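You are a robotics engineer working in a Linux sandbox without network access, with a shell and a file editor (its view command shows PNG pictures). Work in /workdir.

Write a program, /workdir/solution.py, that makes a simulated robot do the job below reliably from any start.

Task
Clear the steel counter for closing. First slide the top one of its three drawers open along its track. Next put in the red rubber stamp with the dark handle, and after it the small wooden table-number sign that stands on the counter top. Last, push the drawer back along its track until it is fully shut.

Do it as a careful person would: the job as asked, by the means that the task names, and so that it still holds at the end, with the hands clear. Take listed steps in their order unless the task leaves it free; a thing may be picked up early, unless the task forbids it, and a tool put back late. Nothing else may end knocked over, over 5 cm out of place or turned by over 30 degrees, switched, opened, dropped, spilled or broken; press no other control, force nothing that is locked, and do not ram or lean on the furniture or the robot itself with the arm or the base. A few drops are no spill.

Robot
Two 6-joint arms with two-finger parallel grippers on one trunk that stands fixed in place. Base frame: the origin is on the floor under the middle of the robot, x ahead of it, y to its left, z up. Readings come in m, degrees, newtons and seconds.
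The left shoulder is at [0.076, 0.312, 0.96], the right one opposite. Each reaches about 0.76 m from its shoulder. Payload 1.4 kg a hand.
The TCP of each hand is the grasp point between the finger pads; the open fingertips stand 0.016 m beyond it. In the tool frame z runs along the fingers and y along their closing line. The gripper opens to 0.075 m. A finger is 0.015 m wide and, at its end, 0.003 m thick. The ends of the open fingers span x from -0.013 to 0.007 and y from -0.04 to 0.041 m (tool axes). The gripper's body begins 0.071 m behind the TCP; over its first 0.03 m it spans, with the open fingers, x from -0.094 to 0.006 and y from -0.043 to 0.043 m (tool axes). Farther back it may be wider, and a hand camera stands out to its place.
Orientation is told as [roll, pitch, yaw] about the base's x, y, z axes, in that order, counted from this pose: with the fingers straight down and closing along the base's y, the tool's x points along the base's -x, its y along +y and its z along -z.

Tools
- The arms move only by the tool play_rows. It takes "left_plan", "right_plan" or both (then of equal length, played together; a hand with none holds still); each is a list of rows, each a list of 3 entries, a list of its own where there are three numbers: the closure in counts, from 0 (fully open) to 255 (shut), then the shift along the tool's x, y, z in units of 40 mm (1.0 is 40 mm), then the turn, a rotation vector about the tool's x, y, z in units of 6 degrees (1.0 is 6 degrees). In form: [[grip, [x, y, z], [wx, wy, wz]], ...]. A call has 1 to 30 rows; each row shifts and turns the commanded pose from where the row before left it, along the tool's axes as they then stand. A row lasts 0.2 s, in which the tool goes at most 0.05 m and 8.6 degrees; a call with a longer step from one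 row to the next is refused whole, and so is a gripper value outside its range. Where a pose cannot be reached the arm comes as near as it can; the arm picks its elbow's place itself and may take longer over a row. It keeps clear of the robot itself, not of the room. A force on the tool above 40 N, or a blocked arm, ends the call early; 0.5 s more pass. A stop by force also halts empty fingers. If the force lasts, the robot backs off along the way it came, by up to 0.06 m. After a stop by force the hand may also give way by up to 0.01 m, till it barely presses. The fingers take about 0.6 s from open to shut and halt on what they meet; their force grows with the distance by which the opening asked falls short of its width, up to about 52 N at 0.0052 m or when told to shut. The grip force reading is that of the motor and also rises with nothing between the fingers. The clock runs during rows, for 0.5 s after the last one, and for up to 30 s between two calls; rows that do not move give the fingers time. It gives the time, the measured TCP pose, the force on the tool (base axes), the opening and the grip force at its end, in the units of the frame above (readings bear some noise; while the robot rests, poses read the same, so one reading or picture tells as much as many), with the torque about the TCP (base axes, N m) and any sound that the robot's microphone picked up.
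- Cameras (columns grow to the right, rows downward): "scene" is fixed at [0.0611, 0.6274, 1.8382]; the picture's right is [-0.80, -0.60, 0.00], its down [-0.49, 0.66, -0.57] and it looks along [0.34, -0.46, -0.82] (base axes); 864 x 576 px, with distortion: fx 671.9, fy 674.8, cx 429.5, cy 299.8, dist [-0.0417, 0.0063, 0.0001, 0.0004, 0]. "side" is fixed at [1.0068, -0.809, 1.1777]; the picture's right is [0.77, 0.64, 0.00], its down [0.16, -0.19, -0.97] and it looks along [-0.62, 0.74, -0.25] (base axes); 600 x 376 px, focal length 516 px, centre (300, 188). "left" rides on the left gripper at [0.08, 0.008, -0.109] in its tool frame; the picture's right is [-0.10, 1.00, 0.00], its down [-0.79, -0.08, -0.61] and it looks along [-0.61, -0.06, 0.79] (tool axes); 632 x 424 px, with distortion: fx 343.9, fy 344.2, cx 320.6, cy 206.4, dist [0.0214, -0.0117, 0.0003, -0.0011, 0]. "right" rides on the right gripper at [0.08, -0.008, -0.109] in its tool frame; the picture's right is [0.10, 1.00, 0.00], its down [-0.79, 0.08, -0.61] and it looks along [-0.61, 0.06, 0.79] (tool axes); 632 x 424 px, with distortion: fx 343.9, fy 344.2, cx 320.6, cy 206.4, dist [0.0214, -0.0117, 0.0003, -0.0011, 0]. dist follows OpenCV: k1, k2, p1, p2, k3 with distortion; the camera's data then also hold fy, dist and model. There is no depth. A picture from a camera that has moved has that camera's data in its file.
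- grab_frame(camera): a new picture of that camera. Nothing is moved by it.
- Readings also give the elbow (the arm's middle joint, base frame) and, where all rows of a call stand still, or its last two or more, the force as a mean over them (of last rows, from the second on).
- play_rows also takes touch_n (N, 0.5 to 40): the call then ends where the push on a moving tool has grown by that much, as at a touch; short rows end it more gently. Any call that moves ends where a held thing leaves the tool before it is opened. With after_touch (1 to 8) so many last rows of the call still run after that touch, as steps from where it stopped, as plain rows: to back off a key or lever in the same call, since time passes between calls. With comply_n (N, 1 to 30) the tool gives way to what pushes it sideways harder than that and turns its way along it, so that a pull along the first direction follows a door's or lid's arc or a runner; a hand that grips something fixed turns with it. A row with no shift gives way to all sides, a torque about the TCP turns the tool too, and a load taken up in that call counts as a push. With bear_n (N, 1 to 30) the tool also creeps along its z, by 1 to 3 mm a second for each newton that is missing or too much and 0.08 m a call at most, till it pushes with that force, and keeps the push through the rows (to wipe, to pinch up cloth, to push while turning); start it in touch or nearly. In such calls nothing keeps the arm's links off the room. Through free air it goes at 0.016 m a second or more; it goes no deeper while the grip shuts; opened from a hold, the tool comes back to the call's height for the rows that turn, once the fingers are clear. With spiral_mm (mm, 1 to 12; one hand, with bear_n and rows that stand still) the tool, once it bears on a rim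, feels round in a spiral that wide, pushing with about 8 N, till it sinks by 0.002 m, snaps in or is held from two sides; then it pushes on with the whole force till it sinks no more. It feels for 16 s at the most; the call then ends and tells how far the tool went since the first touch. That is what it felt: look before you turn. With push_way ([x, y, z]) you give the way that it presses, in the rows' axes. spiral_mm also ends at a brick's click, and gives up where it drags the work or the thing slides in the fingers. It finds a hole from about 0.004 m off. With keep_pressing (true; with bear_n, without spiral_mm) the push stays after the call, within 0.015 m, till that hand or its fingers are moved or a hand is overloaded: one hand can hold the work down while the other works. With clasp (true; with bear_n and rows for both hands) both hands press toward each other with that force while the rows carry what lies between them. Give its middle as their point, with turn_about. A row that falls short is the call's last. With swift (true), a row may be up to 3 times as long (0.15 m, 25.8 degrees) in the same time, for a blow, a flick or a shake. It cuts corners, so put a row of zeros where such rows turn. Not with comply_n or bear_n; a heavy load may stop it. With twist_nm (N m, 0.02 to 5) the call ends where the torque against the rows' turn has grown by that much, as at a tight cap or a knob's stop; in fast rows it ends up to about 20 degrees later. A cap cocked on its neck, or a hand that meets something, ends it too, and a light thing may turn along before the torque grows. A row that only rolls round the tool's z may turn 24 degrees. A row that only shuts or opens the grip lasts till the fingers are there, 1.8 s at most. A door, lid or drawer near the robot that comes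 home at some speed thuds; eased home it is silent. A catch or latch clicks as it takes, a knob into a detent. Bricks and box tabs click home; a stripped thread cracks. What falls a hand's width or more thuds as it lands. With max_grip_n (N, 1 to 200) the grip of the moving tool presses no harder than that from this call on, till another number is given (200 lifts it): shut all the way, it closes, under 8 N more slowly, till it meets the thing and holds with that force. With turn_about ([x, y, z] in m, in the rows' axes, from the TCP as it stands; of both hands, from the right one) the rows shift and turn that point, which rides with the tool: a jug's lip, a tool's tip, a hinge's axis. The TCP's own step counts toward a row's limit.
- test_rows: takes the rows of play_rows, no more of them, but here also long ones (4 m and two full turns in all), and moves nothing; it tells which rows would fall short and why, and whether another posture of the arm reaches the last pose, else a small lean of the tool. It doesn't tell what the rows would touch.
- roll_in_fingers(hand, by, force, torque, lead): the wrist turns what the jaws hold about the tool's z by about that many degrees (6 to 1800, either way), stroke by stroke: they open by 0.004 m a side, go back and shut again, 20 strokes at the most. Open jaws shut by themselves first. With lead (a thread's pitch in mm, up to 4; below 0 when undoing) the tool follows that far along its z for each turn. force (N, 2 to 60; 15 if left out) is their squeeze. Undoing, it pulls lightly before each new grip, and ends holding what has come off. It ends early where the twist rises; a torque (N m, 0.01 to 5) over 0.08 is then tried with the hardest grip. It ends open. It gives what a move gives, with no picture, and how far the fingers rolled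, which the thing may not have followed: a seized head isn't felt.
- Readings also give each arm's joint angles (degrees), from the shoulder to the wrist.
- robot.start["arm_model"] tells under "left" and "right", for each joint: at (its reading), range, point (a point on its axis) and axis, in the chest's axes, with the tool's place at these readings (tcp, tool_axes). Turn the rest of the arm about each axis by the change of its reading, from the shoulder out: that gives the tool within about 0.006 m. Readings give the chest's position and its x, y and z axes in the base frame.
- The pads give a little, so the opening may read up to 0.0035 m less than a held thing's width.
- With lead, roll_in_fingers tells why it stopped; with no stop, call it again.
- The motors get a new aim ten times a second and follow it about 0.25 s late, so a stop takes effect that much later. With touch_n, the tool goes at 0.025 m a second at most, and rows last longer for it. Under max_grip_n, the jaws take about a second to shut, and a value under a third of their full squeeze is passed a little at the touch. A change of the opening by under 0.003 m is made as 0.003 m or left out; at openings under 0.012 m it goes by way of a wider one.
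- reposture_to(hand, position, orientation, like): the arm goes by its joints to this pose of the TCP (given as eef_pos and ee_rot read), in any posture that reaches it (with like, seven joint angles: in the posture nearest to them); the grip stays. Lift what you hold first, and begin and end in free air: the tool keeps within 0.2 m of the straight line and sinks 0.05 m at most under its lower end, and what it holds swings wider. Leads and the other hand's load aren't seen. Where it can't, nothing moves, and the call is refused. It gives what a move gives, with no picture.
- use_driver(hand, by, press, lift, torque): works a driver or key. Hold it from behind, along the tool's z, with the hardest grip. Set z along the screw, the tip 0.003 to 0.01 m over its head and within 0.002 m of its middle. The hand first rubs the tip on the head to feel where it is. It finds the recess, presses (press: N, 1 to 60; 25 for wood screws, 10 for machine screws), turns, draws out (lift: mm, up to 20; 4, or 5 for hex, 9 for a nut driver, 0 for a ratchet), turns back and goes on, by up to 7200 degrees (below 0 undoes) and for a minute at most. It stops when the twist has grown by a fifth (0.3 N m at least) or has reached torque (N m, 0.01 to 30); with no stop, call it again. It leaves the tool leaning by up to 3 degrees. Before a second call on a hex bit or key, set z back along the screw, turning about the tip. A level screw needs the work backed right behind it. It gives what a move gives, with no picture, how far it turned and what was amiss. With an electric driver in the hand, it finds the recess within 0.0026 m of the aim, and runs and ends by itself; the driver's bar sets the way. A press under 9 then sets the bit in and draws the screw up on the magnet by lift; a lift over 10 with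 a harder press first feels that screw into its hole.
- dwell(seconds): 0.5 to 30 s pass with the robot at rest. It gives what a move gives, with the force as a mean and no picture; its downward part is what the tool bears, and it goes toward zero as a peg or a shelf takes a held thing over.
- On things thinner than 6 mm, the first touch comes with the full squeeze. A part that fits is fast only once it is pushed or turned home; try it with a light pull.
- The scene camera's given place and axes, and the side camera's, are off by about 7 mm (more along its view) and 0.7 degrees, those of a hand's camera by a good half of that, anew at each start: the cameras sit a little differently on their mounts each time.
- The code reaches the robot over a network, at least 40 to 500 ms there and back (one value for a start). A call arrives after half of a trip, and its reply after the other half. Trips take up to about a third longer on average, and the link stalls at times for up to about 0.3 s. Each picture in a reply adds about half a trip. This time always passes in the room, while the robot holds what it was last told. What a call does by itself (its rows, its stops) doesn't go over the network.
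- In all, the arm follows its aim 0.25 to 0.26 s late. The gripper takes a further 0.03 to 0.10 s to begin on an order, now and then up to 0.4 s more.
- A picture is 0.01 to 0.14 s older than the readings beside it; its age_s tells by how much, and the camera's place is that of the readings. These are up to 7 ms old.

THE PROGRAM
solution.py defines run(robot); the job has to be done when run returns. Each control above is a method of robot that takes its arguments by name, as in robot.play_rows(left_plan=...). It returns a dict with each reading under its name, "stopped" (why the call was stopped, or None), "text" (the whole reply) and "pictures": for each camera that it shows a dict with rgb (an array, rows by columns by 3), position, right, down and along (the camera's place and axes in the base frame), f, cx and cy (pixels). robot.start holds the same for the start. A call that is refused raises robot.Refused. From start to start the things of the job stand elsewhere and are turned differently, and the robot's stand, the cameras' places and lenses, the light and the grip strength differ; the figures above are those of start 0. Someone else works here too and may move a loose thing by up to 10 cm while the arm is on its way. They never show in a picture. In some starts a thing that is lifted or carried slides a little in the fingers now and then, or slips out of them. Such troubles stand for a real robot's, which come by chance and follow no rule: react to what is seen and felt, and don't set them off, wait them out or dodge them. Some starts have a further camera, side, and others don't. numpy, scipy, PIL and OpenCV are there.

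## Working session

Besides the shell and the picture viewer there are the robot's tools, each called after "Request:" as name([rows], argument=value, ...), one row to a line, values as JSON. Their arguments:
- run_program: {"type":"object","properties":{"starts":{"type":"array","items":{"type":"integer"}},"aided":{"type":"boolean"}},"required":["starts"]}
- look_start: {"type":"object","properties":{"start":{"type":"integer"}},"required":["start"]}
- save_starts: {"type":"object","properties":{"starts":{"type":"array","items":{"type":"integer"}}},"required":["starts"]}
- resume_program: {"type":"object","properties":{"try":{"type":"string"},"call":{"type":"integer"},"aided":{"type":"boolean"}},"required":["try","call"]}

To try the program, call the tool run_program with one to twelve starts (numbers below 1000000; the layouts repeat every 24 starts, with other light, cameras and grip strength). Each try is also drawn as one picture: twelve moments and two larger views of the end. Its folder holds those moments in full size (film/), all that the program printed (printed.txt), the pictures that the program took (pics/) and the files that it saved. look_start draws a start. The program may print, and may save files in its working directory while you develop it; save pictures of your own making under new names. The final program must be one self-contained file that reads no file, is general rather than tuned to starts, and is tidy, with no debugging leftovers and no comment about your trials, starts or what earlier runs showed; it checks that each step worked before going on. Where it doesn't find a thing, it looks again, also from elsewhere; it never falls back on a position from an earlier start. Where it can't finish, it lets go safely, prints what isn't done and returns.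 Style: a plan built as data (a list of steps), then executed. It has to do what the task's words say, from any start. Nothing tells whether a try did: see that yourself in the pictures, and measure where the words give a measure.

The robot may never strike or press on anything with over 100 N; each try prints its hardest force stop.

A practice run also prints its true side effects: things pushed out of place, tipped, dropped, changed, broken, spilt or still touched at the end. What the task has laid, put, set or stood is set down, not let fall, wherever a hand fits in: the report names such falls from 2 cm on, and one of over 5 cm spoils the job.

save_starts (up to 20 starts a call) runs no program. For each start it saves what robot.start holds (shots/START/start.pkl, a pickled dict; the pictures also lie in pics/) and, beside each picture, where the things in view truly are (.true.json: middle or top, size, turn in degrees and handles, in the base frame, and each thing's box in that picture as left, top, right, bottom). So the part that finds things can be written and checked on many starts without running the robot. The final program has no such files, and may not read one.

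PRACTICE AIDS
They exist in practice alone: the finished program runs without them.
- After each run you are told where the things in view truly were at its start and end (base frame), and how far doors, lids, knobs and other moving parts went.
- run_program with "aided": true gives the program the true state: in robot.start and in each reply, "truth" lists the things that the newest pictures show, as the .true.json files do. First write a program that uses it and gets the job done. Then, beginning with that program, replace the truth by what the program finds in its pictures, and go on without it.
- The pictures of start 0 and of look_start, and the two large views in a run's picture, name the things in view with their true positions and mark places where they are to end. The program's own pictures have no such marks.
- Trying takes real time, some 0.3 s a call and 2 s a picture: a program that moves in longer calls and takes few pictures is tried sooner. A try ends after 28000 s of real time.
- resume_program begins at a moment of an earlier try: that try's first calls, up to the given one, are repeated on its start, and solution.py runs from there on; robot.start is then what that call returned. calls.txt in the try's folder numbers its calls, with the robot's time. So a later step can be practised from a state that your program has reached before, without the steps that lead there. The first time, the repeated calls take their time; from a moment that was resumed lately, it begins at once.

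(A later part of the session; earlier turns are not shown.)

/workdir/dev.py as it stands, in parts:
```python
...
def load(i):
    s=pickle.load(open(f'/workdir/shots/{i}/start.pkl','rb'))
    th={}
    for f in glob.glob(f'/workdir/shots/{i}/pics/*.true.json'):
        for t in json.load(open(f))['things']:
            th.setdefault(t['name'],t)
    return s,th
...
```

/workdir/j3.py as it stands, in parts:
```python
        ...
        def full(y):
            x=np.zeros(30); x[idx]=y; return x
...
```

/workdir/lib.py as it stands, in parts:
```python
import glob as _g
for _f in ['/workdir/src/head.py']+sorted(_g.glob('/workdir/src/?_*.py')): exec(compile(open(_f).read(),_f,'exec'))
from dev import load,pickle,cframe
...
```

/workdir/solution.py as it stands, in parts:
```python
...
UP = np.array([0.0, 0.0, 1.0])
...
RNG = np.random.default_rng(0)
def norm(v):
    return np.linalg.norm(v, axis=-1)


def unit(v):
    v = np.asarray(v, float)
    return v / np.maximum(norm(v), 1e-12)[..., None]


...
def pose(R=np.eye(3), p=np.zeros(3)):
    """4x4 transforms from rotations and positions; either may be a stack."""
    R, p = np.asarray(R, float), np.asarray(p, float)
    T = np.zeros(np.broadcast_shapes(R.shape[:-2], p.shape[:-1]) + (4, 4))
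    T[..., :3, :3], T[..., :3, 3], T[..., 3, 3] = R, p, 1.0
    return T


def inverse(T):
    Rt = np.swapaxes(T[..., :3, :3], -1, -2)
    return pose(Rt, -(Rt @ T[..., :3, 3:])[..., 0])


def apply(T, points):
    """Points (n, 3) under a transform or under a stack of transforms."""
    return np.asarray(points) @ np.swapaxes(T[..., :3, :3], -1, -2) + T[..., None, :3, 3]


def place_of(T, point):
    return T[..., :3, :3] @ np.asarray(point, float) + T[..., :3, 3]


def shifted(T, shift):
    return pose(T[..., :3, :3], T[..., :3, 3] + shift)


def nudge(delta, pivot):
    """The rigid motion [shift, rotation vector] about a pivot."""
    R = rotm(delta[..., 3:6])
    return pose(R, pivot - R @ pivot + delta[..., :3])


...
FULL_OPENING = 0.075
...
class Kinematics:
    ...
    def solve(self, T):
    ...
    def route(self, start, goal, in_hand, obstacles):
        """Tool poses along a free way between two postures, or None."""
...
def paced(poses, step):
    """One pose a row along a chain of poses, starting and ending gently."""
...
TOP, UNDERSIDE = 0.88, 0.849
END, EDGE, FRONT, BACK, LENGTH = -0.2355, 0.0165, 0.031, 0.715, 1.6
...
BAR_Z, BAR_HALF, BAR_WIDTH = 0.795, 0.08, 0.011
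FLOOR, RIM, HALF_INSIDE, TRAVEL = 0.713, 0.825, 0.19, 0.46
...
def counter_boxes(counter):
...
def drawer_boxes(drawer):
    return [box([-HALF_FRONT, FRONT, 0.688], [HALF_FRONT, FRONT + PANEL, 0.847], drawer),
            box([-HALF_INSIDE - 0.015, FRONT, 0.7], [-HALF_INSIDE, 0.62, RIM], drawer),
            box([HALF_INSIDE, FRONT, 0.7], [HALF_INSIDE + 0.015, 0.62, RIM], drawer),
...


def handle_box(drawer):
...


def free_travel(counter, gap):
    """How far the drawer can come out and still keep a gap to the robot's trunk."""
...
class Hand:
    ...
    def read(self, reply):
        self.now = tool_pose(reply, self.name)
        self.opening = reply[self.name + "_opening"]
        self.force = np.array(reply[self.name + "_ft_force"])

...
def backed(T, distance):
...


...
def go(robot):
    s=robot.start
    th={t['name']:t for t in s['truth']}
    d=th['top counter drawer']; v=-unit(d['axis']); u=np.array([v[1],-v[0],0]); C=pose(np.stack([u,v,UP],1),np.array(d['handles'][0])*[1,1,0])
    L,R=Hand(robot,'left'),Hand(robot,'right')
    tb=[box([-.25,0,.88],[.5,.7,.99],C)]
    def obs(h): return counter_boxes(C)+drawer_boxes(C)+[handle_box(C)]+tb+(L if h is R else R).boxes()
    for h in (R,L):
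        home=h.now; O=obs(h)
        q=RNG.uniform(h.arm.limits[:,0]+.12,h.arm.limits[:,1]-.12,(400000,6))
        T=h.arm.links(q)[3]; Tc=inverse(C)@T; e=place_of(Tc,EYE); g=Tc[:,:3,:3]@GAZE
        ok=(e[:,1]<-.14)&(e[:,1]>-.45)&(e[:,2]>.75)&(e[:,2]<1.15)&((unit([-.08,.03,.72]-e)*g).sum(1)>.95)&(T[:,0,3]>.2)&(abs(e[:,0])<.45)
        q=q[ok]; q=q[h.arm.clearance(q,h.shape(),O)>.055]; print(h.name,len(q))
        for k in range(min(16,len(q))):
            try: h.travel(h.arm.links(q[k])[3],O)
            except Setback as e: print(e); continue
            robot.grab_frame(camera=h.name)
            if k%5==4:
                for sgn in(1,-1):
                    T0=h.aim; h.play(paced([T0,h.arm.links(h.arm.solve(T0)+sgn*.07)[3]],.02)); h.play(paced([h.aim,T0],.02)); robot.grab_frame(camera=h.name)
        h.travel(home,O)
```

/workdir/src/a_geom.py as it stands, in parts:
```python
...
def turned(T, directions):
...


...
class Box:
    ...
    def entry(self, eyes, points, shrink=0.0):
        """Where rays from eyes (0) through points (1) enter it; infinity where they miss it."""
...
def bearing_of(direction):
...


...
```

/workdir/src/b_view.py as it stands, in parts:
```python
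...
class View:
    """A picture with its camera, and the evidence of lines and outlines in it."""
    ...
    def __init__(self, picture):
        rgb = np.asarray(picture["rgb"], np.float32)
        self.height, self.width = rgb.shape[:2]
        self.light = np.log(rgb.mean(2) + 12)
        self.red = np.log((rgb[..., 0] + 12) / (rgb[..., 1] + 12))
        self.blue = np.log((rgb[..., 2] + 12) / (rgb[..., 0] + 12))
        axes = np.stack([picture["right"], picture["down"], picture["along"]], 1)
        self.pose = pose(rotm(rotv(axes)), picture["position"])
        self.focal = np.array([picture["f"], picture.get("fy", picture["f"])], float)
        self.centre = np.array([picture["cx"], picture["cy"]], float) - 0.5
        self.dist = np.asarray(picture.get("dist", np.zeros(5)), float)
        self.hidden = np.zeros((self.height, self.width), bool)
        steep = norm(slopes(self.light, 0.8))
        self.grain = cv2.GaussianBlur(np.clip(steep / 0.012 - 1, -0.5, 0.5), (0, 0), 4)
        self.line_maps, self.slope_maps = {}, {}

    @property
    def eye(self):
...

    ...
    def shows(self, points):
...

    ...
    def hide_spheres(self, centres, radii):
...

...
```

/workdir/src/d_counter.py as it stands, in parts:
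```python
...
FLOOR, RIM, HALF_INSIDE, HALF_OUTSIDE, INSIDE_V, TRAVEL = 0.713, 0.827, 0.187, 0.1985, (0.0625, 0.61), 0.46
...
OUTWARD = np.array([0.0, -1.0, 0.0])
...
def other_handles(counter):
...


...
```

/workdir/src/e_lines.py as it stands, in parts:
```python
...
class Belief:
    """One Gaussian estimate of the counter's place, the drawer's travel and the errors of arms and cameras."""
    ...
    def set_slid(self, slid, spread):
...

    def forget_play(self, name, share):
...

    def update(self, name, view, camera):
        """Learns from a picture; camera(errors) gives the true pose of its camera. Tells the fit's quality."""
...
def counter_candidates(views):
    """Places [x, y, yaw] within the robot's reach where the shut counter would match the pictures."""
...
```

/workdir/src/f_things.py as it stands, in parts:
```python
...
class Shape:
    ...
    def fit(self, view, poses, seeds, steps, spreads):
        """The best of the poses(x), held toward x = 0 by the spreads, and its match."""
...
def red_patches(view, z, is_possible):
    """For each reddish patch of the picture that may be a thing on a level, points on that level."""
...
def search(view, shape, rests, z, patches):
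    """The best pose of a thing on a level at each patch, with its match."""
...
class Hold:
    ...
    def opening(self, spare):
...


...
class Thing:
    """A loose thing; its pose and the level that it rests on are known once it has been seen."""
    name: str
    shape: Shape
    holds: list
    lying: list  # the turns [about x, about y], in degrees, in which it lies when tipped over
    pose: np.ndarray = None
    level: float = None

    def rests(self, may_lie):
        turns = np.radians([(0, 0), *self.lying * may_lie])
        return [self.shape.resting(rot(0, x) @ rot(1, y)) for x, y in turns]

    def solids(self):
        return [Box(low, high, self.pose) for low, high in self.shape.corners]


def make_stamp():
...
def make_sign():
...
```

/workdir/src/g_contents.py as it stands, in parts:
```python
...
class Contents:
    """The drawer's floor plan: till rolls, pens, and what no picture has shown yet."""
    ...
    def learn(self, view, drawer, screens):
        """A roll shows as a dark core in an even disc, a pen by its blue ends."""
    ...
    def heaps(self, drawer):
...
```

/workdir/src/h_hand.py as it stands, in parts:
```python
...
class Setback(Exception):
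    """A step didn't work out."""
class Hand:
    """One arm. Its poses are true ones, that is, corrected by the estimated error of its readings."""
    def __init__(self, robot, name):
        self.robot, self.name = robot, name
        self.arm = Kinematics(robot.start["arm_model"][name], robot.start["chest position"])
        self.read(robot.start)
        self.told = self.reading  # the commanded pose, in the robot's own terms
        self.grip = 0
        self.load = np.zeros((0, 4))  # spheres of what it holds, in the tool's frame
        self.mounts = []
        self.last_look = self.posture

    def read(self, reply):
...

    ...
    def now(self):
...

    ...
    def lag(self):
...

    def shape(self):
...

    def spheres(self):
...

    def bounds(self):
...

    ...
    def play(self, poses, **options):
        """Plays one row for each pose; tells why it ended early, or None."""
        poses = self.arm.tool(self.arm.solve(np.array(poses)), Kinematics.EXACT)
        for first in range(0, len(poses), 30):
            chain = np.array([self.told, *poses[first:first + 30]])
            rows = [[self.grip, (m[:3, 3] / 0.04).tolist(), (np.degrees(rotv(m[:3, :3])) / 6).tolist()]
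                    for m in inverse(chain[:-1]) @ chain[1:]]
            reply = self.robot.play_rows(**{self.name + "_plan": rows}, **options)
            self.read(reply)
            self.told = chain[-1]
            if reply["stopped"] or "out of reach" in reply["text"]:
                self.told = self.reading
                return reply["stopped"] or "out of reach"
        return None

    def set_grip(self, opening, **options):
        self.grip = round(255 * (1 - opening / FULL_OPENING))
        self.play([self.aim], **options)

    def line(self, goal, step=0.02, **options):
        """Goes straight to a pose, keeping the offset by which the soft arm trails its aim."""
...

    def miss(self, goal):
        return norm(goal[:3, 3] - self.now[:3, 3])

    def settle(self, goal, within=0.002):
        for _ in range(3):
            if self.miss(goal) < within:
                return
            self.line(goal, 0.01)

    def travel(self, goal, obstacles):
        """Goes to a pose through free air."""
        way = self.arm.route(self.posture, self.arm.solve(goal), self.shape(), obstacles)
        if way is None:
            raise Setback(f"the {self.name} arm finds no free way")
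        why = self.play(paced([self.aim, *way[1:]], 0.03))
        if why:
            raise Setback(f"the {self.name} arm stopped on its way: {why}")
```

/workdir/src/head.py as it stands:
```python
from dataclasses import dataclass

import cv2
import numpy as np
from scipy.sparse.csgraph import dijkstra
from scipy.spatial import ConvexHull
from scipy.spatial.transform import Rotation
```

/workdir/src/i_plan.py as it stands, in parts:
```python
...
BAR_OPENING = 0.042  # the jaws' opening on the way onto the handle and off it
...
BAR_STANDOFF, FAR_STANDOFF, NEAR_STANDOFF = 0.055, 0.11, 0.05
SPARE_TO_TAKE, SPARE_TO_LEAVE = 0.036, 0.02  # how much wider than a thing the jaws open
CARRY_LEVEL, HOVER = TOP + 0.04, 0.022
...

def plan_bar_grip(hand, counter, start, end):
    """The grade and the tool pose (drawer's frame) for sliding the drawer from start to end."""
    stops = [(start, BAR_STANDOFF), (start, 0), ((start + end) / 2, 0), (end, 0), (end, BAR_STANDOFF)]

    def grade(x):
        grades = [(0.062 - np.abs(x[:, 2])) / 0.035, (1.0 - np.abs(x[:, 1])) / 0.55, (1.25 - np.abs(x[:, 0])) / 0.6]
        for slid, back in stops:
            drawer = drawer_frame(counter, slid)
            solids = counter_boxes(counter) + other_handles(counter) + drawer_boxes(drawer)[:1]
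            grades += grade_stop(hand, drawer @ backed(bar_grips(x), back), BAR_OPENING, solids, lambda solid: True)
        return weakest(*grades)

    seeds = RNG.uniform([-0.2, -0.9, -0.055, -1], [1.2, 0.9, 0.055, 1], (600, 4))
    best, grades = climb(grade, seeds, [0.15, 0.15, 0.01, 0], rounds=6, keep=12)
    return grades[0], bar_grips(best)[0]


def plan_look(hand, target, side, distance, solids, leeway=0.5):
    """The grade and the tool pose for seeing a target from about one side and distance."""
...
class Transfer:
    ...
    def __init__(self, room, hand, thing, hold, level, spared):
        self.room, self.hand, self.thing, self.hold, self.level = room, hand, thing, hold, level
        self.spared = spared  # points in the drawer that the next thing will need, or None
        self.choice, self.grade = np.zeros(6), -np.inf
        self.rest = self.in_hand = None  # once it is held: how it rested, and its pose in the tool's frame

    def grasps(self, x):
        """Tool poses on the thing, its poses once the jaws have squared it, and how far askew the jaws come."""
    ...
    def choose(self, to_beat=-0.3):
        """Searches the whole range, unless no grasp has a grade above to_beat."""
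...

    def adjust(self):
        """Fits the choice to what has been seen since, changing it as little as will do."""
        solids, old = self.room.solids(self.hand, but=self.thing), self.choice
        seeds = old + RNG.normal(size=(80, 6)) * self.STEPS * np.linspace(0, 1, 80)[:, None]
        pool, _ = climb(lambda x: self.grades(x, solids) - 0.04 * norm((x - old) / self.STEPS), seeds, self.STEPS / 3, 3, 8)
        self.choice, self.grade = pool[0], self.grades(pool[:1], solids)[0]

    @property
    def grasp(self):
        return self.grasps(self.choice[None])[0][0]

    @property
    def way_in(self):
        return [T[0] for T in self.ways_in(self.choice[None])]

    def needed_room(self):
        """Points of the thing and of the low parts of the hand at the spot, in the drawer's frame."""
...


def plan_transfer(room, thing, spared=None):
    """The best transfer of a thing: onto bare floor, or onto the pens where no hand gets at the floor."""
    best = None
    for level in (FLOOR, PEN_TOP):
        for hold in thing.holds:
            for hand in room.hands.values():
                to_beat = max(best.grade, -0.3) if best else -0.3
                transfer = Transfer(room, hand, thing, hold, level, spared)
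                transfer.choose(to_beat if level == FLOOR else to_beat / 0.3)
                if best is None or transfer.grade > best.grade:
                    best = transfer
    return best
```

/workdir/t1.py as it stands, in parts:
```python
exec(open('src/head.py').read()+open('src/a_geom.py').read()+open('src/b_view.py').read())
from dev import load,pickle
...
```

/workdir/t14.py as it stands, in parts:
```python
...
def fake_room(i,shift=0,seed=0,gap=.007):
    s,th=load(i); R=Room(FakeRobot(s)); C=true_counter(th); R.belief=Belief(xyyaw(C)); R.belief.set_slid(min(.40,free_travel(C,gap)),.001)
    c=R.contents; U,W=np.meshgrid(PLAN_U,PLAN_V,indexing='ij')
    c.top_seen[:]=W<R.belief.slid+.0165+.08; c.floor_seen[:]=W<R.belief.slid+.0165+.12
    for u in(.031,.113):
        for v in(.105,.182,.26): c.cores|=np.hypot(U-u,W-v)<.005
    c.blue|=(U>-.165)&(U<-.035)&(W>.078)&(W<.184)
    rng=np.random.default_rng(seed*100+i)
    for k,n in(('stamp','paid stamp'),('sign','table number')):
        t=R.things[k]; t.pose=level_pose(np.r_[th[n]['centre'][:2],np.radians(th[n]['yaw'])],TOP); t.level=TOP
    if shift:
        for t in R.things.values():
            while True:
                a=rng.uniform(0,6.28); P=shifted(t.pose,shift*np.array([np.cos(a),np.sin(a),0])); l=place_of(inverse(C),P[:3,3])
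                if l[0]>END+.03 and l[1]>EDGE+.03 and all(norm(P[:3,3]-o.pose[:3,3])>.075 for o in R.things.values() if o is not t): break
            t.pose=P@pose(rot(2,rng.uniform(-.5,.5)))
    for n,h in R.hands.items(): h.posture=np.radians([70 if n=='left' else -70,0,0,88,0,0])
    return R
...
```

```bash
cd /workdir && cat > src/j_room.py <<'E'
# ---------------------------------------------------------------- the room as far as it is known

CLUTTER_TOP = TOP + 0.11  # how high other things may stand on the counter
SURE_MATCH = 0.37  # the least match of an outline that is believed


class Room:
    """What is known of the room, and the looking that keeps it up to date."""

    def __init__(self, robot):
        self.robot = robot
        self.hands = {name: Hand(robot, name) for name in ("left", "right")}
        self.fixed = [name for name in ("scene", "side") if name in robot.start["pictures"]]
        self.things = {thing.name: thing for thing in (make_sign(), make_stamp())}
        self.contents = Contents()
        self.belief = None
        self.transfer = None  # set while a hand holds a thing

    def other(self, hand):
        return next(other for other in self.hands.values() if other is not hand)

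    def furniture(self):
        return counter_boxes(self.belief.counter) + drawer_boxes(self.belief.drawer)

    def clutter(self):
        """The counter's top counts as taken, except round the things that are to be cleared from it."""
        counter = self.belief.counter
        places = [place_of(inverse(counter), t.centre) for t in self.things.values() if t.last_level == TOP]
        u, v, _ = np.max(places, 0) + 0.11 if places else (END, EDGE, 0)
        return [Box([u, EDGE, TOP], [LENGTH, BACK, CLUTTER_TOP], counter),
                Box([END, v, TOP], [LENGTH, BACK, CLUTTER_TOP], counter)]

    def standing(self, but=None):
        return [solid for t in self.things.values() if t.level and t is not but for solid in t.solids()]

    def solids(self, hand, but=None):
        """All that a hand has to keep clear of."""
        counter, drawer = self.belief.counter, self.belief.drawer
        return (self.furniture() + other_handles(counter) + [handle_box(drawer)] + self.clutter()
                + self.standing(but) + self.contents.heaps(drawer) + [self.other(hand).bounds()])

    def take_picture(self, name):
        """A view with the robot masked, and its camera's true pose as a function of the camera's errors."""
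        view = View(self.robot.grab_frame(camera=name)["pictures"][name])
        given = view.pose

        def fixed_camera(errors):
            return nudge(errors, given[:3, 3]) @ given

        camera = self.hands[name].camera(view) if name in self.hands else fixed_camera
        if self.belief:
            view.pose = camera(self.belief.mean[Belief.ERRORS[name]])
        for hand in self.hands.values():
            if hand.name != name:
                view.hide_spheres(*hand.spheres())
        return view, camera

    def look(self, name):
        """Takes a picture and corrects the estimates of the counter, the drawer and the arms by it."""
        if name in self.hands:
            hand = self.hands[name]
            self.belief.forget_play(name, min(1, norm(hand.posture - hand.last_look) / 1.5))
            hand.last_look = hand.posture
        view, camera = self.take_picture(name)
        view.quality = self.belief.update(name, view, camera)
        for hand in self.hands.values():
            hand.arm.error = self.belief.mean[Belief.ERRORS[hand.name]][:9]
        return view

    def survey(self, name):
        """Looks, and notes what the picture shows of the things and of the drawer's contents."""
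        view = self.look(name)
        view.things = [thing for thing in self.things.values() if self.spot(view, thing)]
        if view.quality > Belief.GOOD:
            self.contents.learn(view, self.belief.drawer, self.furniture() + self.standing())
        return view

    def ground(self, level):
        """The space in which things on a level may be."""
        if level == TOP:
            return Box([END, EDGE, TOP], [0.4, 0.55, TOP + 0.1], self.belief.counter)
        return Box([-HALF_INSIDE, INSIDE_V[0], FLOOR], [HALF_INSIDE, INSIDE_V[1], RIM], self.belief.drawer)

    def sightings(self, view, thing, level):
        """Poses of a thing on a level that a picture allows, each with its match."""
        ground, screens = self.ground(level), self.furniture()

        def in_sight(points):
            return view.shows(points) & np.all([s.entry(view.eye, points, 0.003) > 1 for s in screens], 0)

        patches = red_patches(view, level, lambda points: (ground.distance(points) < 0.04) & in_sight(points))
        if thing.level == level and in_sight(thing.centre[None])[0]:
            patches.append(thing.centre[None])
        for T, match in search(view, thing.shape, thing.rests(), level, patches):
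            skin, centre = apply(T, thing.shape.skin), place_of(T, thing.shape.middle)
            if in_sight(skin).mean() > 0.6 and ground.distance(centre[None])[0] < 0.005:
                yield T, match + 0.07 * (thing.level == level and norm(centre - thing.centre) < 0.025)

    def spot(self, view, thing):
        """Updates a thing's pose from a picture; tells whether it was seen."""
        others, found = self.standing(but=thing), []
        for level in [thing.level] if thing.level else [TOP, FLOOR] if thing.may_lie else [TOP]:
            for T, match in self.sightings(view, thing, level) if view.eye[2] > level + 0.06 else []:
                skin = apply(T, thing.shape.skin)
                in_line = np.any([np.isfinite(s.entry(view.eye, skin, -0.004)) for s in others] or [False], 0)
                found.append((match - 0.15 * (np.mean(in_line) > 0.6) - 0.04 * (T[2, 2] < 0.9), level, T))
        match, level, T = max(found, key=lambda f: f[0], default=(0, None, None))
        if match > SURE_MATCH:
            thing.pose, thing.level, thing.last_level = T, level, level
        return match > SURE_MATCH

    def look_at(self, hand, target, side, distance):
        """Surveys a place with a hand's camera from about one side; None where the hand can't get there."""
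        solids = self.solids(hand)
        grade, T = plan_look(hand, target, unit(side), distance, solids)
        if grade <= 0:
            return None
        hand.travel(T, solids, FULL_OPENING)
        return self.survey(hand.name)

    def park(self, hand):
        """Takes a hand up and aside, out of the other's way and out of the fixed cameras' sight."""
        if np.abs(hand.posture - hand.parked).max() > 0.2:
            hand.travel(hand.arm.tool(hand.parked), self.solids(hand), FULL_OPENING)
E
cat > src/k_job.py <<'E'
# ---------------------------------------------------------------- the steps

WIDE_OPEN = 0.40
THING_GRIP, BAR_GRIP = 30, 200  # newtons


def nearest_hand(room, point):
    return min(room.hands.values(), key=lambda hand: norm(point - hand.arm.base))


def find_counter(room):
    """Finds the counter in the fixed pictures and confirms it from near by."""
    if room.belief:
        for hand in room.hands.values():
            room.park(hand)
    for place in counter_candidates([room.take_picture(name)[0] for name in room.fixed])[:3]:
        room.belief = Belief(place)
        for name in room.fixed + list(room.hands):
            room.look(name)
        counter = room.belief.counter
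        hand = nearest_hand(room, place_of(counter, [0, -0.4, BAR_Z]))
        views = [room.look_at(hand, place_of(counter, [0, FRONT, BAR_Z - 0.02]), turned(counter, side), distance)
                 for side, distance in (([0, -1, 0.35], 0.36), ([-0.4, -1, 0.6], 0.3))]
        if np.mean([view.quality for view in views if view] or [0]) > 0.23:
            return
    raise Setback("the counter isn't found")


def take_handle(room, goal):
    """Grips the top drawer's handle in a way that lets it slide to the goal; gives the hand and its grip."""
    belief = room.belief
    plans = [(*plan_bar_grip(hand, belief.counter, belief.slid, goal), hand) for hand in room.hands.values()]
    grade, grip, hand = max(plans, key=lambda plan: plan[0])
    if grade < -0.1:
        raise Setback("no hand reaches the handle all the way")
    room.park(room.other(hand))
    hand.travel(belief.drawer @ backed(grip, BAR_STANDOFF), room.solids(hand), BAR_OPENING)
    room.look(hand.name)
    hand.settle(belief.drawer @ backed(grip, BAR_STANDOFF))
    hand.reach(belief.drawer @ grip)
    hand.set_grip(0, max_grip_n=BAR_GRIP)
    check_handle(hand)
    return hand


def check_handle(hand):
    if abs(hand.opening - BAR_WIDTH) > 0.004:
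        raise Setback("the handle isn't between the fingers")


def slide(room, hand, goal, step):
    """Moves the held drawer toward a goal; tells why the move ended early, or None."""
    belief, before = room.belief, hand.now[:3, 3]
    outward = turned(belief.counter, OUTWARD)
    why = hand.line(shifted(hand.now, (goal - belief.slid) * outward), step)
    held = abs(hand.opening - BAR_WIDTH) < 0.004
    belief.set_slid(np.clip(belief.slid + (hand.now[:3, 3] - before) @ outward, 0, TRAVEL), 0.005 if held else 0.08)
    check_handle(hand)
    return why


def leave_handle(room, hand):
    hand.ease(turned(room.belief.counter, OUTWARD))
    hand.withdraw()
    room.look(hand.name)


def open_drawer(room):
    belief = room.belief
    goal = min(WIDE_OPEN, free_travel(belief.counter, 0.007))
    hand = take_handle(room, goal)
    for short, step in ((0.01, 0.015), (0.0, 0.005), (0.0, 0.005)):
        if goal - belief.slid > 0.003:
            slide(room, hand, goal - short, step)
    leave_handle(room, hand)
    outward = turned(belief.counter, OUTWARD)
    for v, slant in ((-0.1, 0.3), (0.02, 1.0)):
        room.look_at(hand, place_of(belief.drawer, [-0.03, belief.slid + v, ROLL_TOP]), UP + slant * outward, 0.32)
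    if belief.slid < goal - 0.03:
        raise Setback("the drawer hasn't come out far enough")


def viewpoints(room, places, distance):
    """Surveys one picture after another: the fixed ones, then places (counter's frame) by hand from several sides."""
    for hand in room.hands.values():
        room.park(hand)
    for name in room.fixed:
        yield room.survey(name)
    for swing in (0, 0.9, -0.9):
        for place in places:
            target = place_of(room.belief.counter, place)
            for hand in sorted(room.hands.values(), key=lambda hand: norm(target - hand.arm.base)):
                room.park(room.other(hand))
                view = room.look_at(hand, target, UP + 0.6 * rot(2, swing) @ unit((hand.arm.base - target) * [1, 1, 0]), distance)
                if view:
                    yield view
                    break


def find_thing(room, thing):
    places = [[-0.1, 0.15, TOP + 0.04], [0.05, 0.2, TOP + 0.04], [-0.1, 0.32, TOP + 0.04]]
    places += [[-0.05, -0.08, ROLL_TOP]] * thing.may_lie
    if thing.pose is not None:
        places.insert(0, place_of(inverse(room.belief.counter), thing.centre))
    if not any(thing in view.things for view in viewpoints(room, places, 0.32)):
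        thing.may_lie, thing.level = True, None
        raise Setback(f"the {thing.name} isn't in sight")


def choose_transfer(room, thing, later):
    """Plans a transfer that spares the room which a later thing needs; looks further into the drawer if there is none."""
    views = viewpoints(room, [[u, -0.03, ROLL_TOP] for u in (-0.1, 0.08)], 0.28)
    for _ in range(3):
        spared = None
        if later and later.level == TOP:
            thing.level = None
            spared = plan_transfer(room, later).needed_room()
            thing.level = TOP
        transfer = plan_transfer(room, thing, spared)
        if transfer.grade > 0:
            return transfer
        list(islice(views, 4))
    raise Setback(f"no hand can take the {thing.name} to a free place in the drawer")


def pick_up(room, transfer):
    """Closes in on the thing in stages, with a look at each, then grips and lifts it."""
    hand, thing, hold = transfer.hand, transfer.thing, transfer.hold
    room.park(room.other(hand))
    before = thing.centre
    room.look_at(hand, before, UP + 0.5 * unit((hand.arm.base - before) * [1, 1, 0]), 0.28)
    if norm(thing.centre - before) > 0.03:
        raise Setback(f"the {thing.name} has moved")
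    transfer.adjust()
    hand.travel(backed(transfer.grasp, FAR_STANDOFF), room.solids(hand), hold.opening(SPARE_TO_TAKE))
    for standoff, allowed in ((NEAR_STANDOFF, 0.03), (0.0, 0.012)):
        before = thing.centre
        if thing not in room.survey(hand.name).things or norm(thing.centre - before) > allowed:
            raise Setback(f"the {thing.name} isn't where it was")
        transfer.adjust()
        if transfer.grade < -0.1:
            raise Setback(f"there is no room round the {thing.name}")
        hand.reach(backed(transfer.grasp, standoff))
    hand.set_grip(0, max_grip_n=THING_GRIP)
    if not hold.width - 0.008 < hand.opening < hold.width + 0.004:
        raise Setback(f"the fingers have missed the {thing.name}")
    transfer.take()
    room.transfer = transfer
    hand.line(shifted(hand.now, (CARRY_LEVEL - transfer.taken_from) * UP), 0.01)
    check_load(room)


def check_load(room):
    """Makes sure that the thing is still held, and sees how it sits in the fingers."""
    transfer = room.transfer
    hand, thing = transfer.hand, transfer.thing
    if hand.opening < 0.005:
        room.transfer, thing.may_lie = None, True
        hand.load = hand.load[:0]
        raise Setback(f"the {thing.name} has slipped out of the fingers")
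    view = room.look(hand.name)
    spreads = np.array([0.005, 0.001, 0.005, 0.03, 0.12, 0.05])
    T, match = thing.shape.fit(view, lambda x: hand.now @ nudge(x) @ transfer.in_hand,
                               RNG.normal(size=(500, 6)) * spreads * 1.5 * RNG.random((500, 1)), spreads * 300, spreads)
    if match > 0.3:
        transfer.hold_at(inverse(hand.now) @ T)


def set_down(room):
    """Carries the held thing over the drawer, lowers it onto its spot and lets go."""
    transfer = room.transfer
    hand, thing = transfer.hand, transfer.thing
    lowest = apply(hand.now, hand.load[:, :3])[:, 2].min()
    if lowest < TOP:
        hand.line(shifted(hand.now, (CARRY_LEVEL - lowest) * UP), 0.01)
    for stage in range(3):
        transfer.adjust()
        if transfer.grade < 0:
            transfer.choose()
        above, low, hover, spot = transfer.way_in
        if stage == 0:
            why = hand.travel(above, room.solids(hand), may_stop=True)
        elif stage == 1:
            why = hand.settle(above, 0.004) or hand.line(low, 0.015)
        else:
            why = hand.settle(low, 0.003) or hand.line(hover, 0.006) or hand.settle(hover)
        if why or stage < 2:
            check_load(room)
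        if why:
            raise Setback(f"the {thing.name} was stopped on its way: {why}")
    hand.line(shifted(spot, -0.003 * UP), 0.005)
    if hand.now[2, 3] > spot[2, 3] + 0.012:
        raise Setback(f"the {thing.name} doesn't get down")
    let_go(room, transfer.level)
    if thing not in room.survey(hand.name).things:
        thing.may_lie = True
        find_thing(room, thing)


def let_go(room, level):
    transfer, room.transfer = room.transfer, None
    hand, thing = transfer.hand, transfer.thing
    thing.pose, thing.level, thing.last_level = hand.now @ transfer.in_hand, level, level
    hand.load, hand.way_out = hand.load[:0], transfer.hold.opening(SPARE_TO_LEAVE)
    hand.withdraw()


def put_in(room, name, later=None):
    thing = room.things[name]
    if not room.transfer:
        find_thing(room, thing)
        if thing.level == TOP:
            pick_up(room, choose_transfer(room, thing, room.things.get(later)))
    if room.transfer:
        set_down(room)
    if thing.level == TOP or apply(thing.pose, thing.shape.vertices)[:, 2].max() > UNDERSIDE:
        raise Setback(f"the {name} isn't inside the drawer")


def shut_drawer(room):
    """Eases the drawer home and presses on till it goes no further."""
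    belief = room.belief
    hand = take_handle(room, 0.0)
    if belief.slid > 0.04:
        slide(room, hand, 0.03, 0.012)
    slide(room, hand, 0.0, 0.004)
    inward, still = -turned(belief.counter, OUTWARD), 0
    for _ in range(12):
        before = hand.now[:3, 3]
        why = slide(room, hand, belief.slid - 0.004, 0.004)
        still = still + 1 if (hand.now[:3, 3] - before) @ inward < 0.0015 else 0
        if why or still == 3:
            break
    leave_handle(room, hand)
    counter = belief.counter
    room.look_at(hand, place_of(counter, [-0.1, FRONT, BAR_Z]), turned(counter, [-0.6, -1, 0.6]), 0.25)
    if belief.slid > 0.004:
        raise Setback("the drawer still stands open")


def clear_hands(room):
    for hand in room.hands.values():
        room.park(hand)


# ---------------------------------------------------------------- the plan

@dataclass
class Step:
    title: str
    action: callable
    arguments: tuple = ()
    attempts: int = 3


PLAN = [
    Step("find the counter", find_counter, attempts=2),
    Step("slide the top drawer open", open_drawer),
    Step("put the stamp into the drawer", put_in, ("stamp", "sign"), attempts=7),
    Step("put the sign into the drawer", put_in, ("sign",), attempts=7),
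    Step("push the drawer shut", shut_drawer),
    Step("draw the hands clear", clear_hands),
]


def carry_out(room, step):
    """Tries a step till it has worked or its attempts are used up; tells whether it has worked."""
    for _ in range(step.attempts):
        try:
            step.action(room, *step.arguments)
            return True
        except (Setback, room.robot.Refused) as setback:
            print(f"{step.title}: {setback}")
            for hand in room.hands.values():
                hand.withdraw()
    return False


def run(robot):
    room = Room(robot)
    for done, step in enumerate(PLAN):
        if not carry_out(room, step):
            print("Not done: " + "; ".join(left.title for left in PLAN[done:]) + ".")
            return
    print("The stamp and the sign are in the top drawer, and it is shut.")
E
python - <<'E'
def sub(p,a,b):
    s=open(p).read(); assert a in s,(p,a); open(p,'w').write(s.replace(a,b))
sub('src/head.py','from dataclasses import dataclass\n','from dataclasses import dataclass\nfrom itertools import islice\n')
p='src/f_things.py'
sub(p,'''    level: float = None

    def rests(self, may_lie):
        turns = np.radians([(0, 0), *self.lying * may_lie])''','''    level: float = None
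    last_level: float = None
    may_lie: bool = False

    @property
    def centre(self):
        return place_of(self.pose, self.shape.middle)

    def rests(self):
        turns = np.radians([(0, 0), *self.lying * self.may_lie])''')
p='src/b_view.py'
sub(p,'''        self.line_maps, self.slope_maps = {}, {}
''','''        self.line_maps, self.slope_maps = {}, {}
        self.quality, self.things = 0.0, []  # how well the counter matches it, and the things that it shows
''')
p='src/i_plan.py'
sub(p,'''        self.rest = self.in_hand = None  # once it is held: how it rested, and its pose in the tool's frame
''','''        self.rest = self.in_hand = None  # once it is held: how it rested, and its pose in the tool's frame
        self.taken_from = None
''')
sub(p,'''    @property
    def grasp(self):''','''    def take(self):
        """Notes that the jaws have closed on the thing."""
        squared, tool = self.grasps(self.choice[None])[1][0], self.hand.now
        aside = (place_of(squared, self.hold.point) - tool[:3, 3]) @ tool[:3, 1]
        self.rest, self.taken_from = shifted(squared, -self.thing.level * UP), self.thing.level
        self.hold_at(inverse(tool) @ shifted(squared, -aside * tool[:3, 1]))
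        self.thing.level = self.hand.way_out = None

    def hold_at(self, in_hand):
        skin = apply(in_hand, self.thing.shape.skin)
        self.in_hand, self.hand.load = in_hand, np.c_[skin, np.full(len(skin), 0.002)]

    @property
    def grasp(self):''')
p='src/h_hand.py'
s=open(p).read(); s=s[:s.index('    def miss(self')]
s+='''    def settle(self, goal, within=0.002):
        for _ in range(3):
            why = norm(goal[:3, 3] - self.now[:3, 3]) > within and self.line(goal, 0.01)
            if why:
                return why
        return None

    def reach(self, goal):
        """Goes straight into close quarters, from where it will have to withdraw."""
        self.way_out = self.opening
        why = self.line(goal, 0.01) or self.settle(goal)
        if why:
            raise Setback(f"the {self.name} hand was stopped: {why}")

    def ease(self, direction):
        """Stops pushing or pulling along a direction."""
        self.play(paced([self.aim, shifted(self.aim, -(self.lag @ direction) * direction)], 0.008))

    def withdraw(self):
        """Lets go and backs straight out of close quarters."""
        opening, self.way_out = self.way_out, None
        if opening:
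            self.set_grip(opening)
            self.line(backed(self.now, 0.055), 0.01)

    def travel(self, goal, obstacles, opening=None, may_stop=False):
        """Goes to a pose through free air, and sets the jaws there."""
        way = self.arm.route(self.posture, self.arm.solve(goal), self.shape(), obstacles)
        if way is None:
            raise Setback(f"the {self.name} arm finds no free way")
        why = self.play(paced([self.aim, *way[1:]], 0.018 if len(self.load) else 0.03))
        if why and not may_stop:
            raise Setback(f"the {self.name} arm stopped on its way: {why}")
        if opening and abs(opening - self.opening) > 0.003:
            self.set_grip(opening)
        return why
'''
s=s.replace('''        self.mounts = []
''','''        self.way_out = None  # in close quarters: the opening with which it can back out
        self.parked = np.radians([70 if name == "left" else -70, 0, 0, 88, 0, 0])
        self.mounts = []
''')
open(p,'w').write(s)
E
cat > dbg.py <<'E'


# ---- development instrumentation (not part of the final program)
import pickle, time, traceback
np.set_printoptions(precision=4,suppress=True,linewidth=200)
_LOG=[]; _S={'truth':{},'n':0,'t':0}
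class Rec:
    def __init__(s,robot):
        s.r=robot; s.start=robot.start; s.Refused=robot.Refused; _LOG.append(('start',{},robot.start)); s.note(robot.start)
    def note(s,o):
        for t in o.get('truth',[]) or []: _S['truth'][t['name']]=t
        if 'time' in o: _S['t']=o['time']; _S['last']=o
    def __getattr__(s,n):
        f=getattr(s.r,n)
        def g(**k):
            o=f(**k); _S['n']+=1; _LOG.append((n,k,o)); s.note(o)
            if o.get('stopped') or 'out of reach' in o.get('text','') or 'sound' in o.get('text','').lower() or 'heard' in o.get('text','').lower(): _p('  !!',o.get('stopped'),'|',o['text'][:300].replace('\n',' '))
            return o
        return g
def _p(*a): print('[%d %.0fs]'%(_S['n'],_S['t']),*a)
def _wrap(owner,name,after):
    f=owner[name] if isinstance(owner,dict) else getattr(owner,name)
    def g(*a,**k):
        r=f(*a,**k); after(r,*a,**k); return r
    if isinstance(owner,dict): owner[name]=g
    else: setattr(owner,name,g)
_VIEWS=[]
def _look(view,room,name):
    B=room.belief; t=_S['truth'].get('top counter drawer'); e=''
    if t: e='bar err %s slid err %.1f'%(((place_of(B.drawer,[0,0,BAR_Z])-t['handles'][0])*1e3).round(1),(B.slid-t['now'])*1e3)
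    _p('look',name,'q %.2f slid %.4f'%(view.quality,B.slid),e)
    _VIEWS.append(dict(k=len(_LOG)-1,c=name,pose=view.pose,hidden=np.packbits(view.hidden),q=view.quality,counter=B.counter,slid=B.slid,things={},tool=room.hands[name].now if name in room.hands else None))
_wrap(Room,'look',_look)
_TN={'stamp':'paid stamp','sign':'table number'}
def _terr(name,T,sh):
    t=_S['truth'].get(_TN[name])
    return 'err %s yaw %.0f tilt %s'%(((place_of(T,sh.middle)-t['centre'])*1e3).round(0),(np.degrees(bearing_of(T[:3,0]))-t['yaw']+90)%180-90,t.get('tilt')) if t else ''
def _spot(r,room,view,thing):
    if r:
        _p('   sees',thing.name,'m %.2f'%thing.shape.match(view,thing.pose[None],.0008)[0],thing.centre,'upright' if thing.pose[2,2]>.9 else 'LYING',_terr(thing.name,thing.pose,thing.shape)); _VIEWS[-1]['things'][thing.name]=thing.pose
_wrap(Room,'spot',_spot)
def _desc(T):
    c=T.choice; return '%s %s level %.3f h%d g %.2f tilt %3.0f spot (%4.0f,%3.0f) tuck %2.0f'%(T.thing.name,T.hand.name,T.level,T.thing.holds.index(T.hold),T.grade,np.degrees(c[1]),c[2]*1e3,c[3]*1e3,max(0,c[5])*1e3)
_wrap(globals(),'plan_transfer',lambda r,*a:_p('plan',_desc(r)))
_wrap(Transfer,'adjust',lambda r,T:_p('adjust',_desc(T)))
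_wrap(globals(),'plan_bar_grip',lambda r,h,*a:_p('bar grip',h.name,'%.2f'%r[0]))
def _held(r,T,ih):
    P=T.hand.now@ih; _p('   held',T.thing.name,'open %.4f'%T.hand.opening,'point',(place_of(ih,T.hold.point)*1e3).round(1),'lean %.1f'%np.degrees(np.arccos(min(1,P[2,2]))),_terr(T.thing.name,P,T.thing.shape))
    if _VIEWS[-1]['k']==len(_LOG)-1: _VIEWS[-1]['things'][T.thing.name]=P
_wrap(Transfer,'hold_at',_held)
def _slide(r,room,hand,goal,step):
    t=_S['truth'].get('top counter drawer'); o=turned(room.belief.counter,OUTWARD)
    _p('slide to %.4f: slid %.4f lag %s force %s'%(goal,room.belief.slid,(hand.lag@room.belief.counter[:3,:3]*1e3).round(1),(np.array(_S['last'][hand.name+'_ft_force'])@room.belief.counter[:3,:3]).round(1)),t and t['now'])
_wrap(globals(),'slide',_slide)
_wrap(Hand,'reach',lambda r,h,g:_p('reach miss',((g[:3,3]-h.now[:3,3])*1e3).round(1)))
_wrap(Hand,'set_grip',lambda r,h,o,**k:_p('grip',h.name,o,'->',h.opening))
def _letgo(room,level,f=let_go):
    T=room.transfer; P=T.hand.now@T.in_hand; _p('let go: lowest %.4f lag %s force %s'%(apply(P,T.thing.shape.vertices)[:,2].min(),(T.hand.lag*1e3).round(1),_S['last'][T.hand.name+'_ft_force']),_terr(T.thing.name,P,T.thing.shape)); f(room,level)
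let_go=_letgo
_run=run
def run(robot):
    t=time.process_time()
    try: _run(Rec(robot))
    except Exception: traceback.print_exc(file=__import__('sys').stdout)
    finally:
        _p('cpu %.0f'%(time.process_time()-t)); pickle.dump(_LOG,open('log.pkl','wb')); pickle.dump(_VIEWS,open('views.pkl','wb'))
E
cat > build.sh <<'E'
#!/bin/bash
cd /workdir; cat src/head.py src/?_*.py $1 > solution.py && python -c "import solution" && python -m pyflakes solution.py 2>/dev/null; wc -l solution.py
E
chmod +x build.sh; ./build.sh dbg.py
```

```text
1789 solution.py
```

Request:
run_program(starts=[0], aided=true)

```text
start 0: the program ran to its end; ended at 352 s after 148 calls; force stops 0; side effects: none; picture: runs/006_start0/film.png
truly, at the start (base frame, m): top counter drawer middle [0.551, 0.343, 0.744], slid to 0.0 (shut 0.0, open 0.46); paid stamp middle [0.587, 0.273, 0.916], turned 39.0 degrees; table number middle [0.503, 0.256, 0.921], turned -12.0 degrees; dish cloth middle [0.422, 0.697, 0.897], its own corners [[0.524, 0.687, 0.891], [0.406, 0.666, 0.881], [0.311, 0.737, 0.881], [0.523, 0.757, 0.881]], 34% lying open; dish cloth middle [0.6, 0.611, 0.898], its own corners [[0.645, 0.714, 0.881], [0.601, 0.642, 0.881], [0.609, 0.571, 0.881], [0.69, 0.599, 0.881]], 27% lying open
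truly, at the end (base frame, m): top counter drawer middle [0.551, 0.343, 0.744], slid to 0.0001 (shut 0.0, open 0.46); paid stamp middle [0.442, 0.306, 0.749], turned 48.0 degrees; table number middle [0.432, 0.4, 0.754], turned 0.0 degrees; dish cloth middle [0.422, 0.697, 0.897], its own corners [[0.524, 0.687, 0.891], [0.406, 0.666, 0.881], [0.311, 0.737, 0.881], [0.523, 0.757, 0.881]], 34% lying open
truly, parts that move: top counter drawer slides from 0 (shut) to 460 (open) mm: 0 at the start, 0 to 390.8 on the way, 0.1 at the end; middle counter drawer slides from 0 (shut) to 460 (open) mm: 0 at the start, 0 to 0 on the way, 0 at the end; calculator clear key slides from 0 (shut) to 2 (open) mm: -0 at the start, -0 to -0 on the way, -0 at the end; calculator one key slides from 0 (shut) to 2 (open) mm: -0 at the start, -0 to -0 on the way, -0 at the end; calculator zero key slides from 0 (shut) to 2 (open) mm: -0 at the start, -0 to -0 on the way, -0 at the end; calculator four key slides from 0 (shut) to 2 (open) mm: -0 at the start, -0 to -0 on the way, -0 at the end; calculator two key slides from 0 (shut) to 2 (open) mm: -0 at the start, -0 to -0 on the way, -0 at the end; calculator divide key slides from 0 (shut) to 2 (open) mm: -0 at the start, -0 to -0 on the way, -0 at the end
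 -1.] yaw 1 tilt 0
[106 261s] adjust sign left level 0.713 h0 g 0.96 tilt -24 spot (-119,322) tuck  1
[108 266s] look left q 0.30 slid 0.3938 bar err [ 4.3 -0.4  0. ] slid err 3.0
[108 266s]    held sign open 0.0133 point [-3.9 -0.4 -1.4] lean 2.0 err [ 8. -1. -3.] yaw 1 tilt 1
[108 266s] adjust sign left level 0.713 h0 g 1.00 tilt -23 spot (-121,322) tuck  0
[110 271s] look left q 0.18 slid 0.3938 bar err [ 4.3 -0.4  0. ] slid err 3.0
[110 271s] adjust sign left level 0.713 h0 g 1.00 tilt -23 spot (-121,322) tuck  0
[116 279s] let go: lowest 0.7158 lag [ 1.3  1.8 -5. ] force [-0.4, 0.4, 1.6] err [ 8. -1. -4.] yaw 1 tilt 1
[117 280s] grip left 0.0325 -> 0.0324
[119 282s] look left q 0.31 slid 0.3940 bar err [ 4.7 -0.9  0. ] slid err 3.2
[119 282s]    sees stamp m 0.40 [ 0.4516 -0.091   0.749 ] upright err [10. -6.  0.] yaw -4 tilt 0
[122 300s] grip left 0.075 -> 0.0745
[123 300s] look scene q 0.32 slid 0.3941 bar err [ 4.7 -1.   0. ] slid err 3.3
[123 300s]    sees sign m 0.46 [0.4366 0.005  0.7543] upright err [ 5. -4.  0.] yaw -1 tilt 0
[123 300s]    sees stamp m 0.66 [ 0.4481 -0.0905  0.7491] upright err [ 6. -6.  0.] yaw 1 tilt 0
[123 300s] bar grip left -1.07
[123 300s] bar grip right 1.00
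[125 310s] grip right 0.042 -> 0.0417
[126 310s] look right q 0.25 slid 0.3933 bar err [4.3 0.1 0. ] slid err 2.5
[133 320s] reach miss [ 0.5 -0.4 -2.1]
[134 321s] grip right 0 -> 0.0109
[136 328s] slide to 0.0300: slid 0.0348 lag [-3.1  7.3 -7.1] force [-7.5 -6.4  4.2] 0.0357
[137 331s]   !! None | time: 331.1 left_eef_pos: [0.1361, 0.5154, 1.0415] left_ee_rot: [0.2, -2.2, 69.9] left_ft_force: [0.8, 1.5, 0.4] left_wrist_torque: [0.03, 0.03, 0.01] left_opening: 0.0745 left_grasp_force: 0.0 left_joint angles: [-70.3, -0.4, 0.0, 90.6, 87.7, 90.2, -0.4] left_elbow: [0.066, 0.317, 1.2239] right_eef
[137 331s] slide to 0.0000: slid 0.0000 lag [-3.2  5.9 -8. ] force [-10.2  -6.5   4.9] -0.0
[138 332s] slide to -0.0040: slid 0.0000 lag [-3.4  9.7 -8. ] force [-11.8 -10.5   6.2] -0.0
[139 334s] slide to -0.0040: slid 0.0000 lag [-3.4 13.5 -8. ] force [-12.3 -12.2   6.2] -0.0
[140 335s] slide to -0.0040: slid 0.0000 lag [-3.5 17.3 -8. ] force [-14.6 -14.2   7.5] -0.0
[142 338s] grip right 0.0417 -> 0.0417
[144 340s] look right q 0.28 slid -0.0011 bar err [1.4 3.7 0. ] slid err -1.2
[146 344s] grip right 0.075 -> 0.0749
[147 344s] look right q 0.31 slid -0.0007 bar err [1.4 3.4 0. ] slid err -0.8
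The stamp and the sign are in the top drawer, and it is shut.
[148 352s] cpu 99
```

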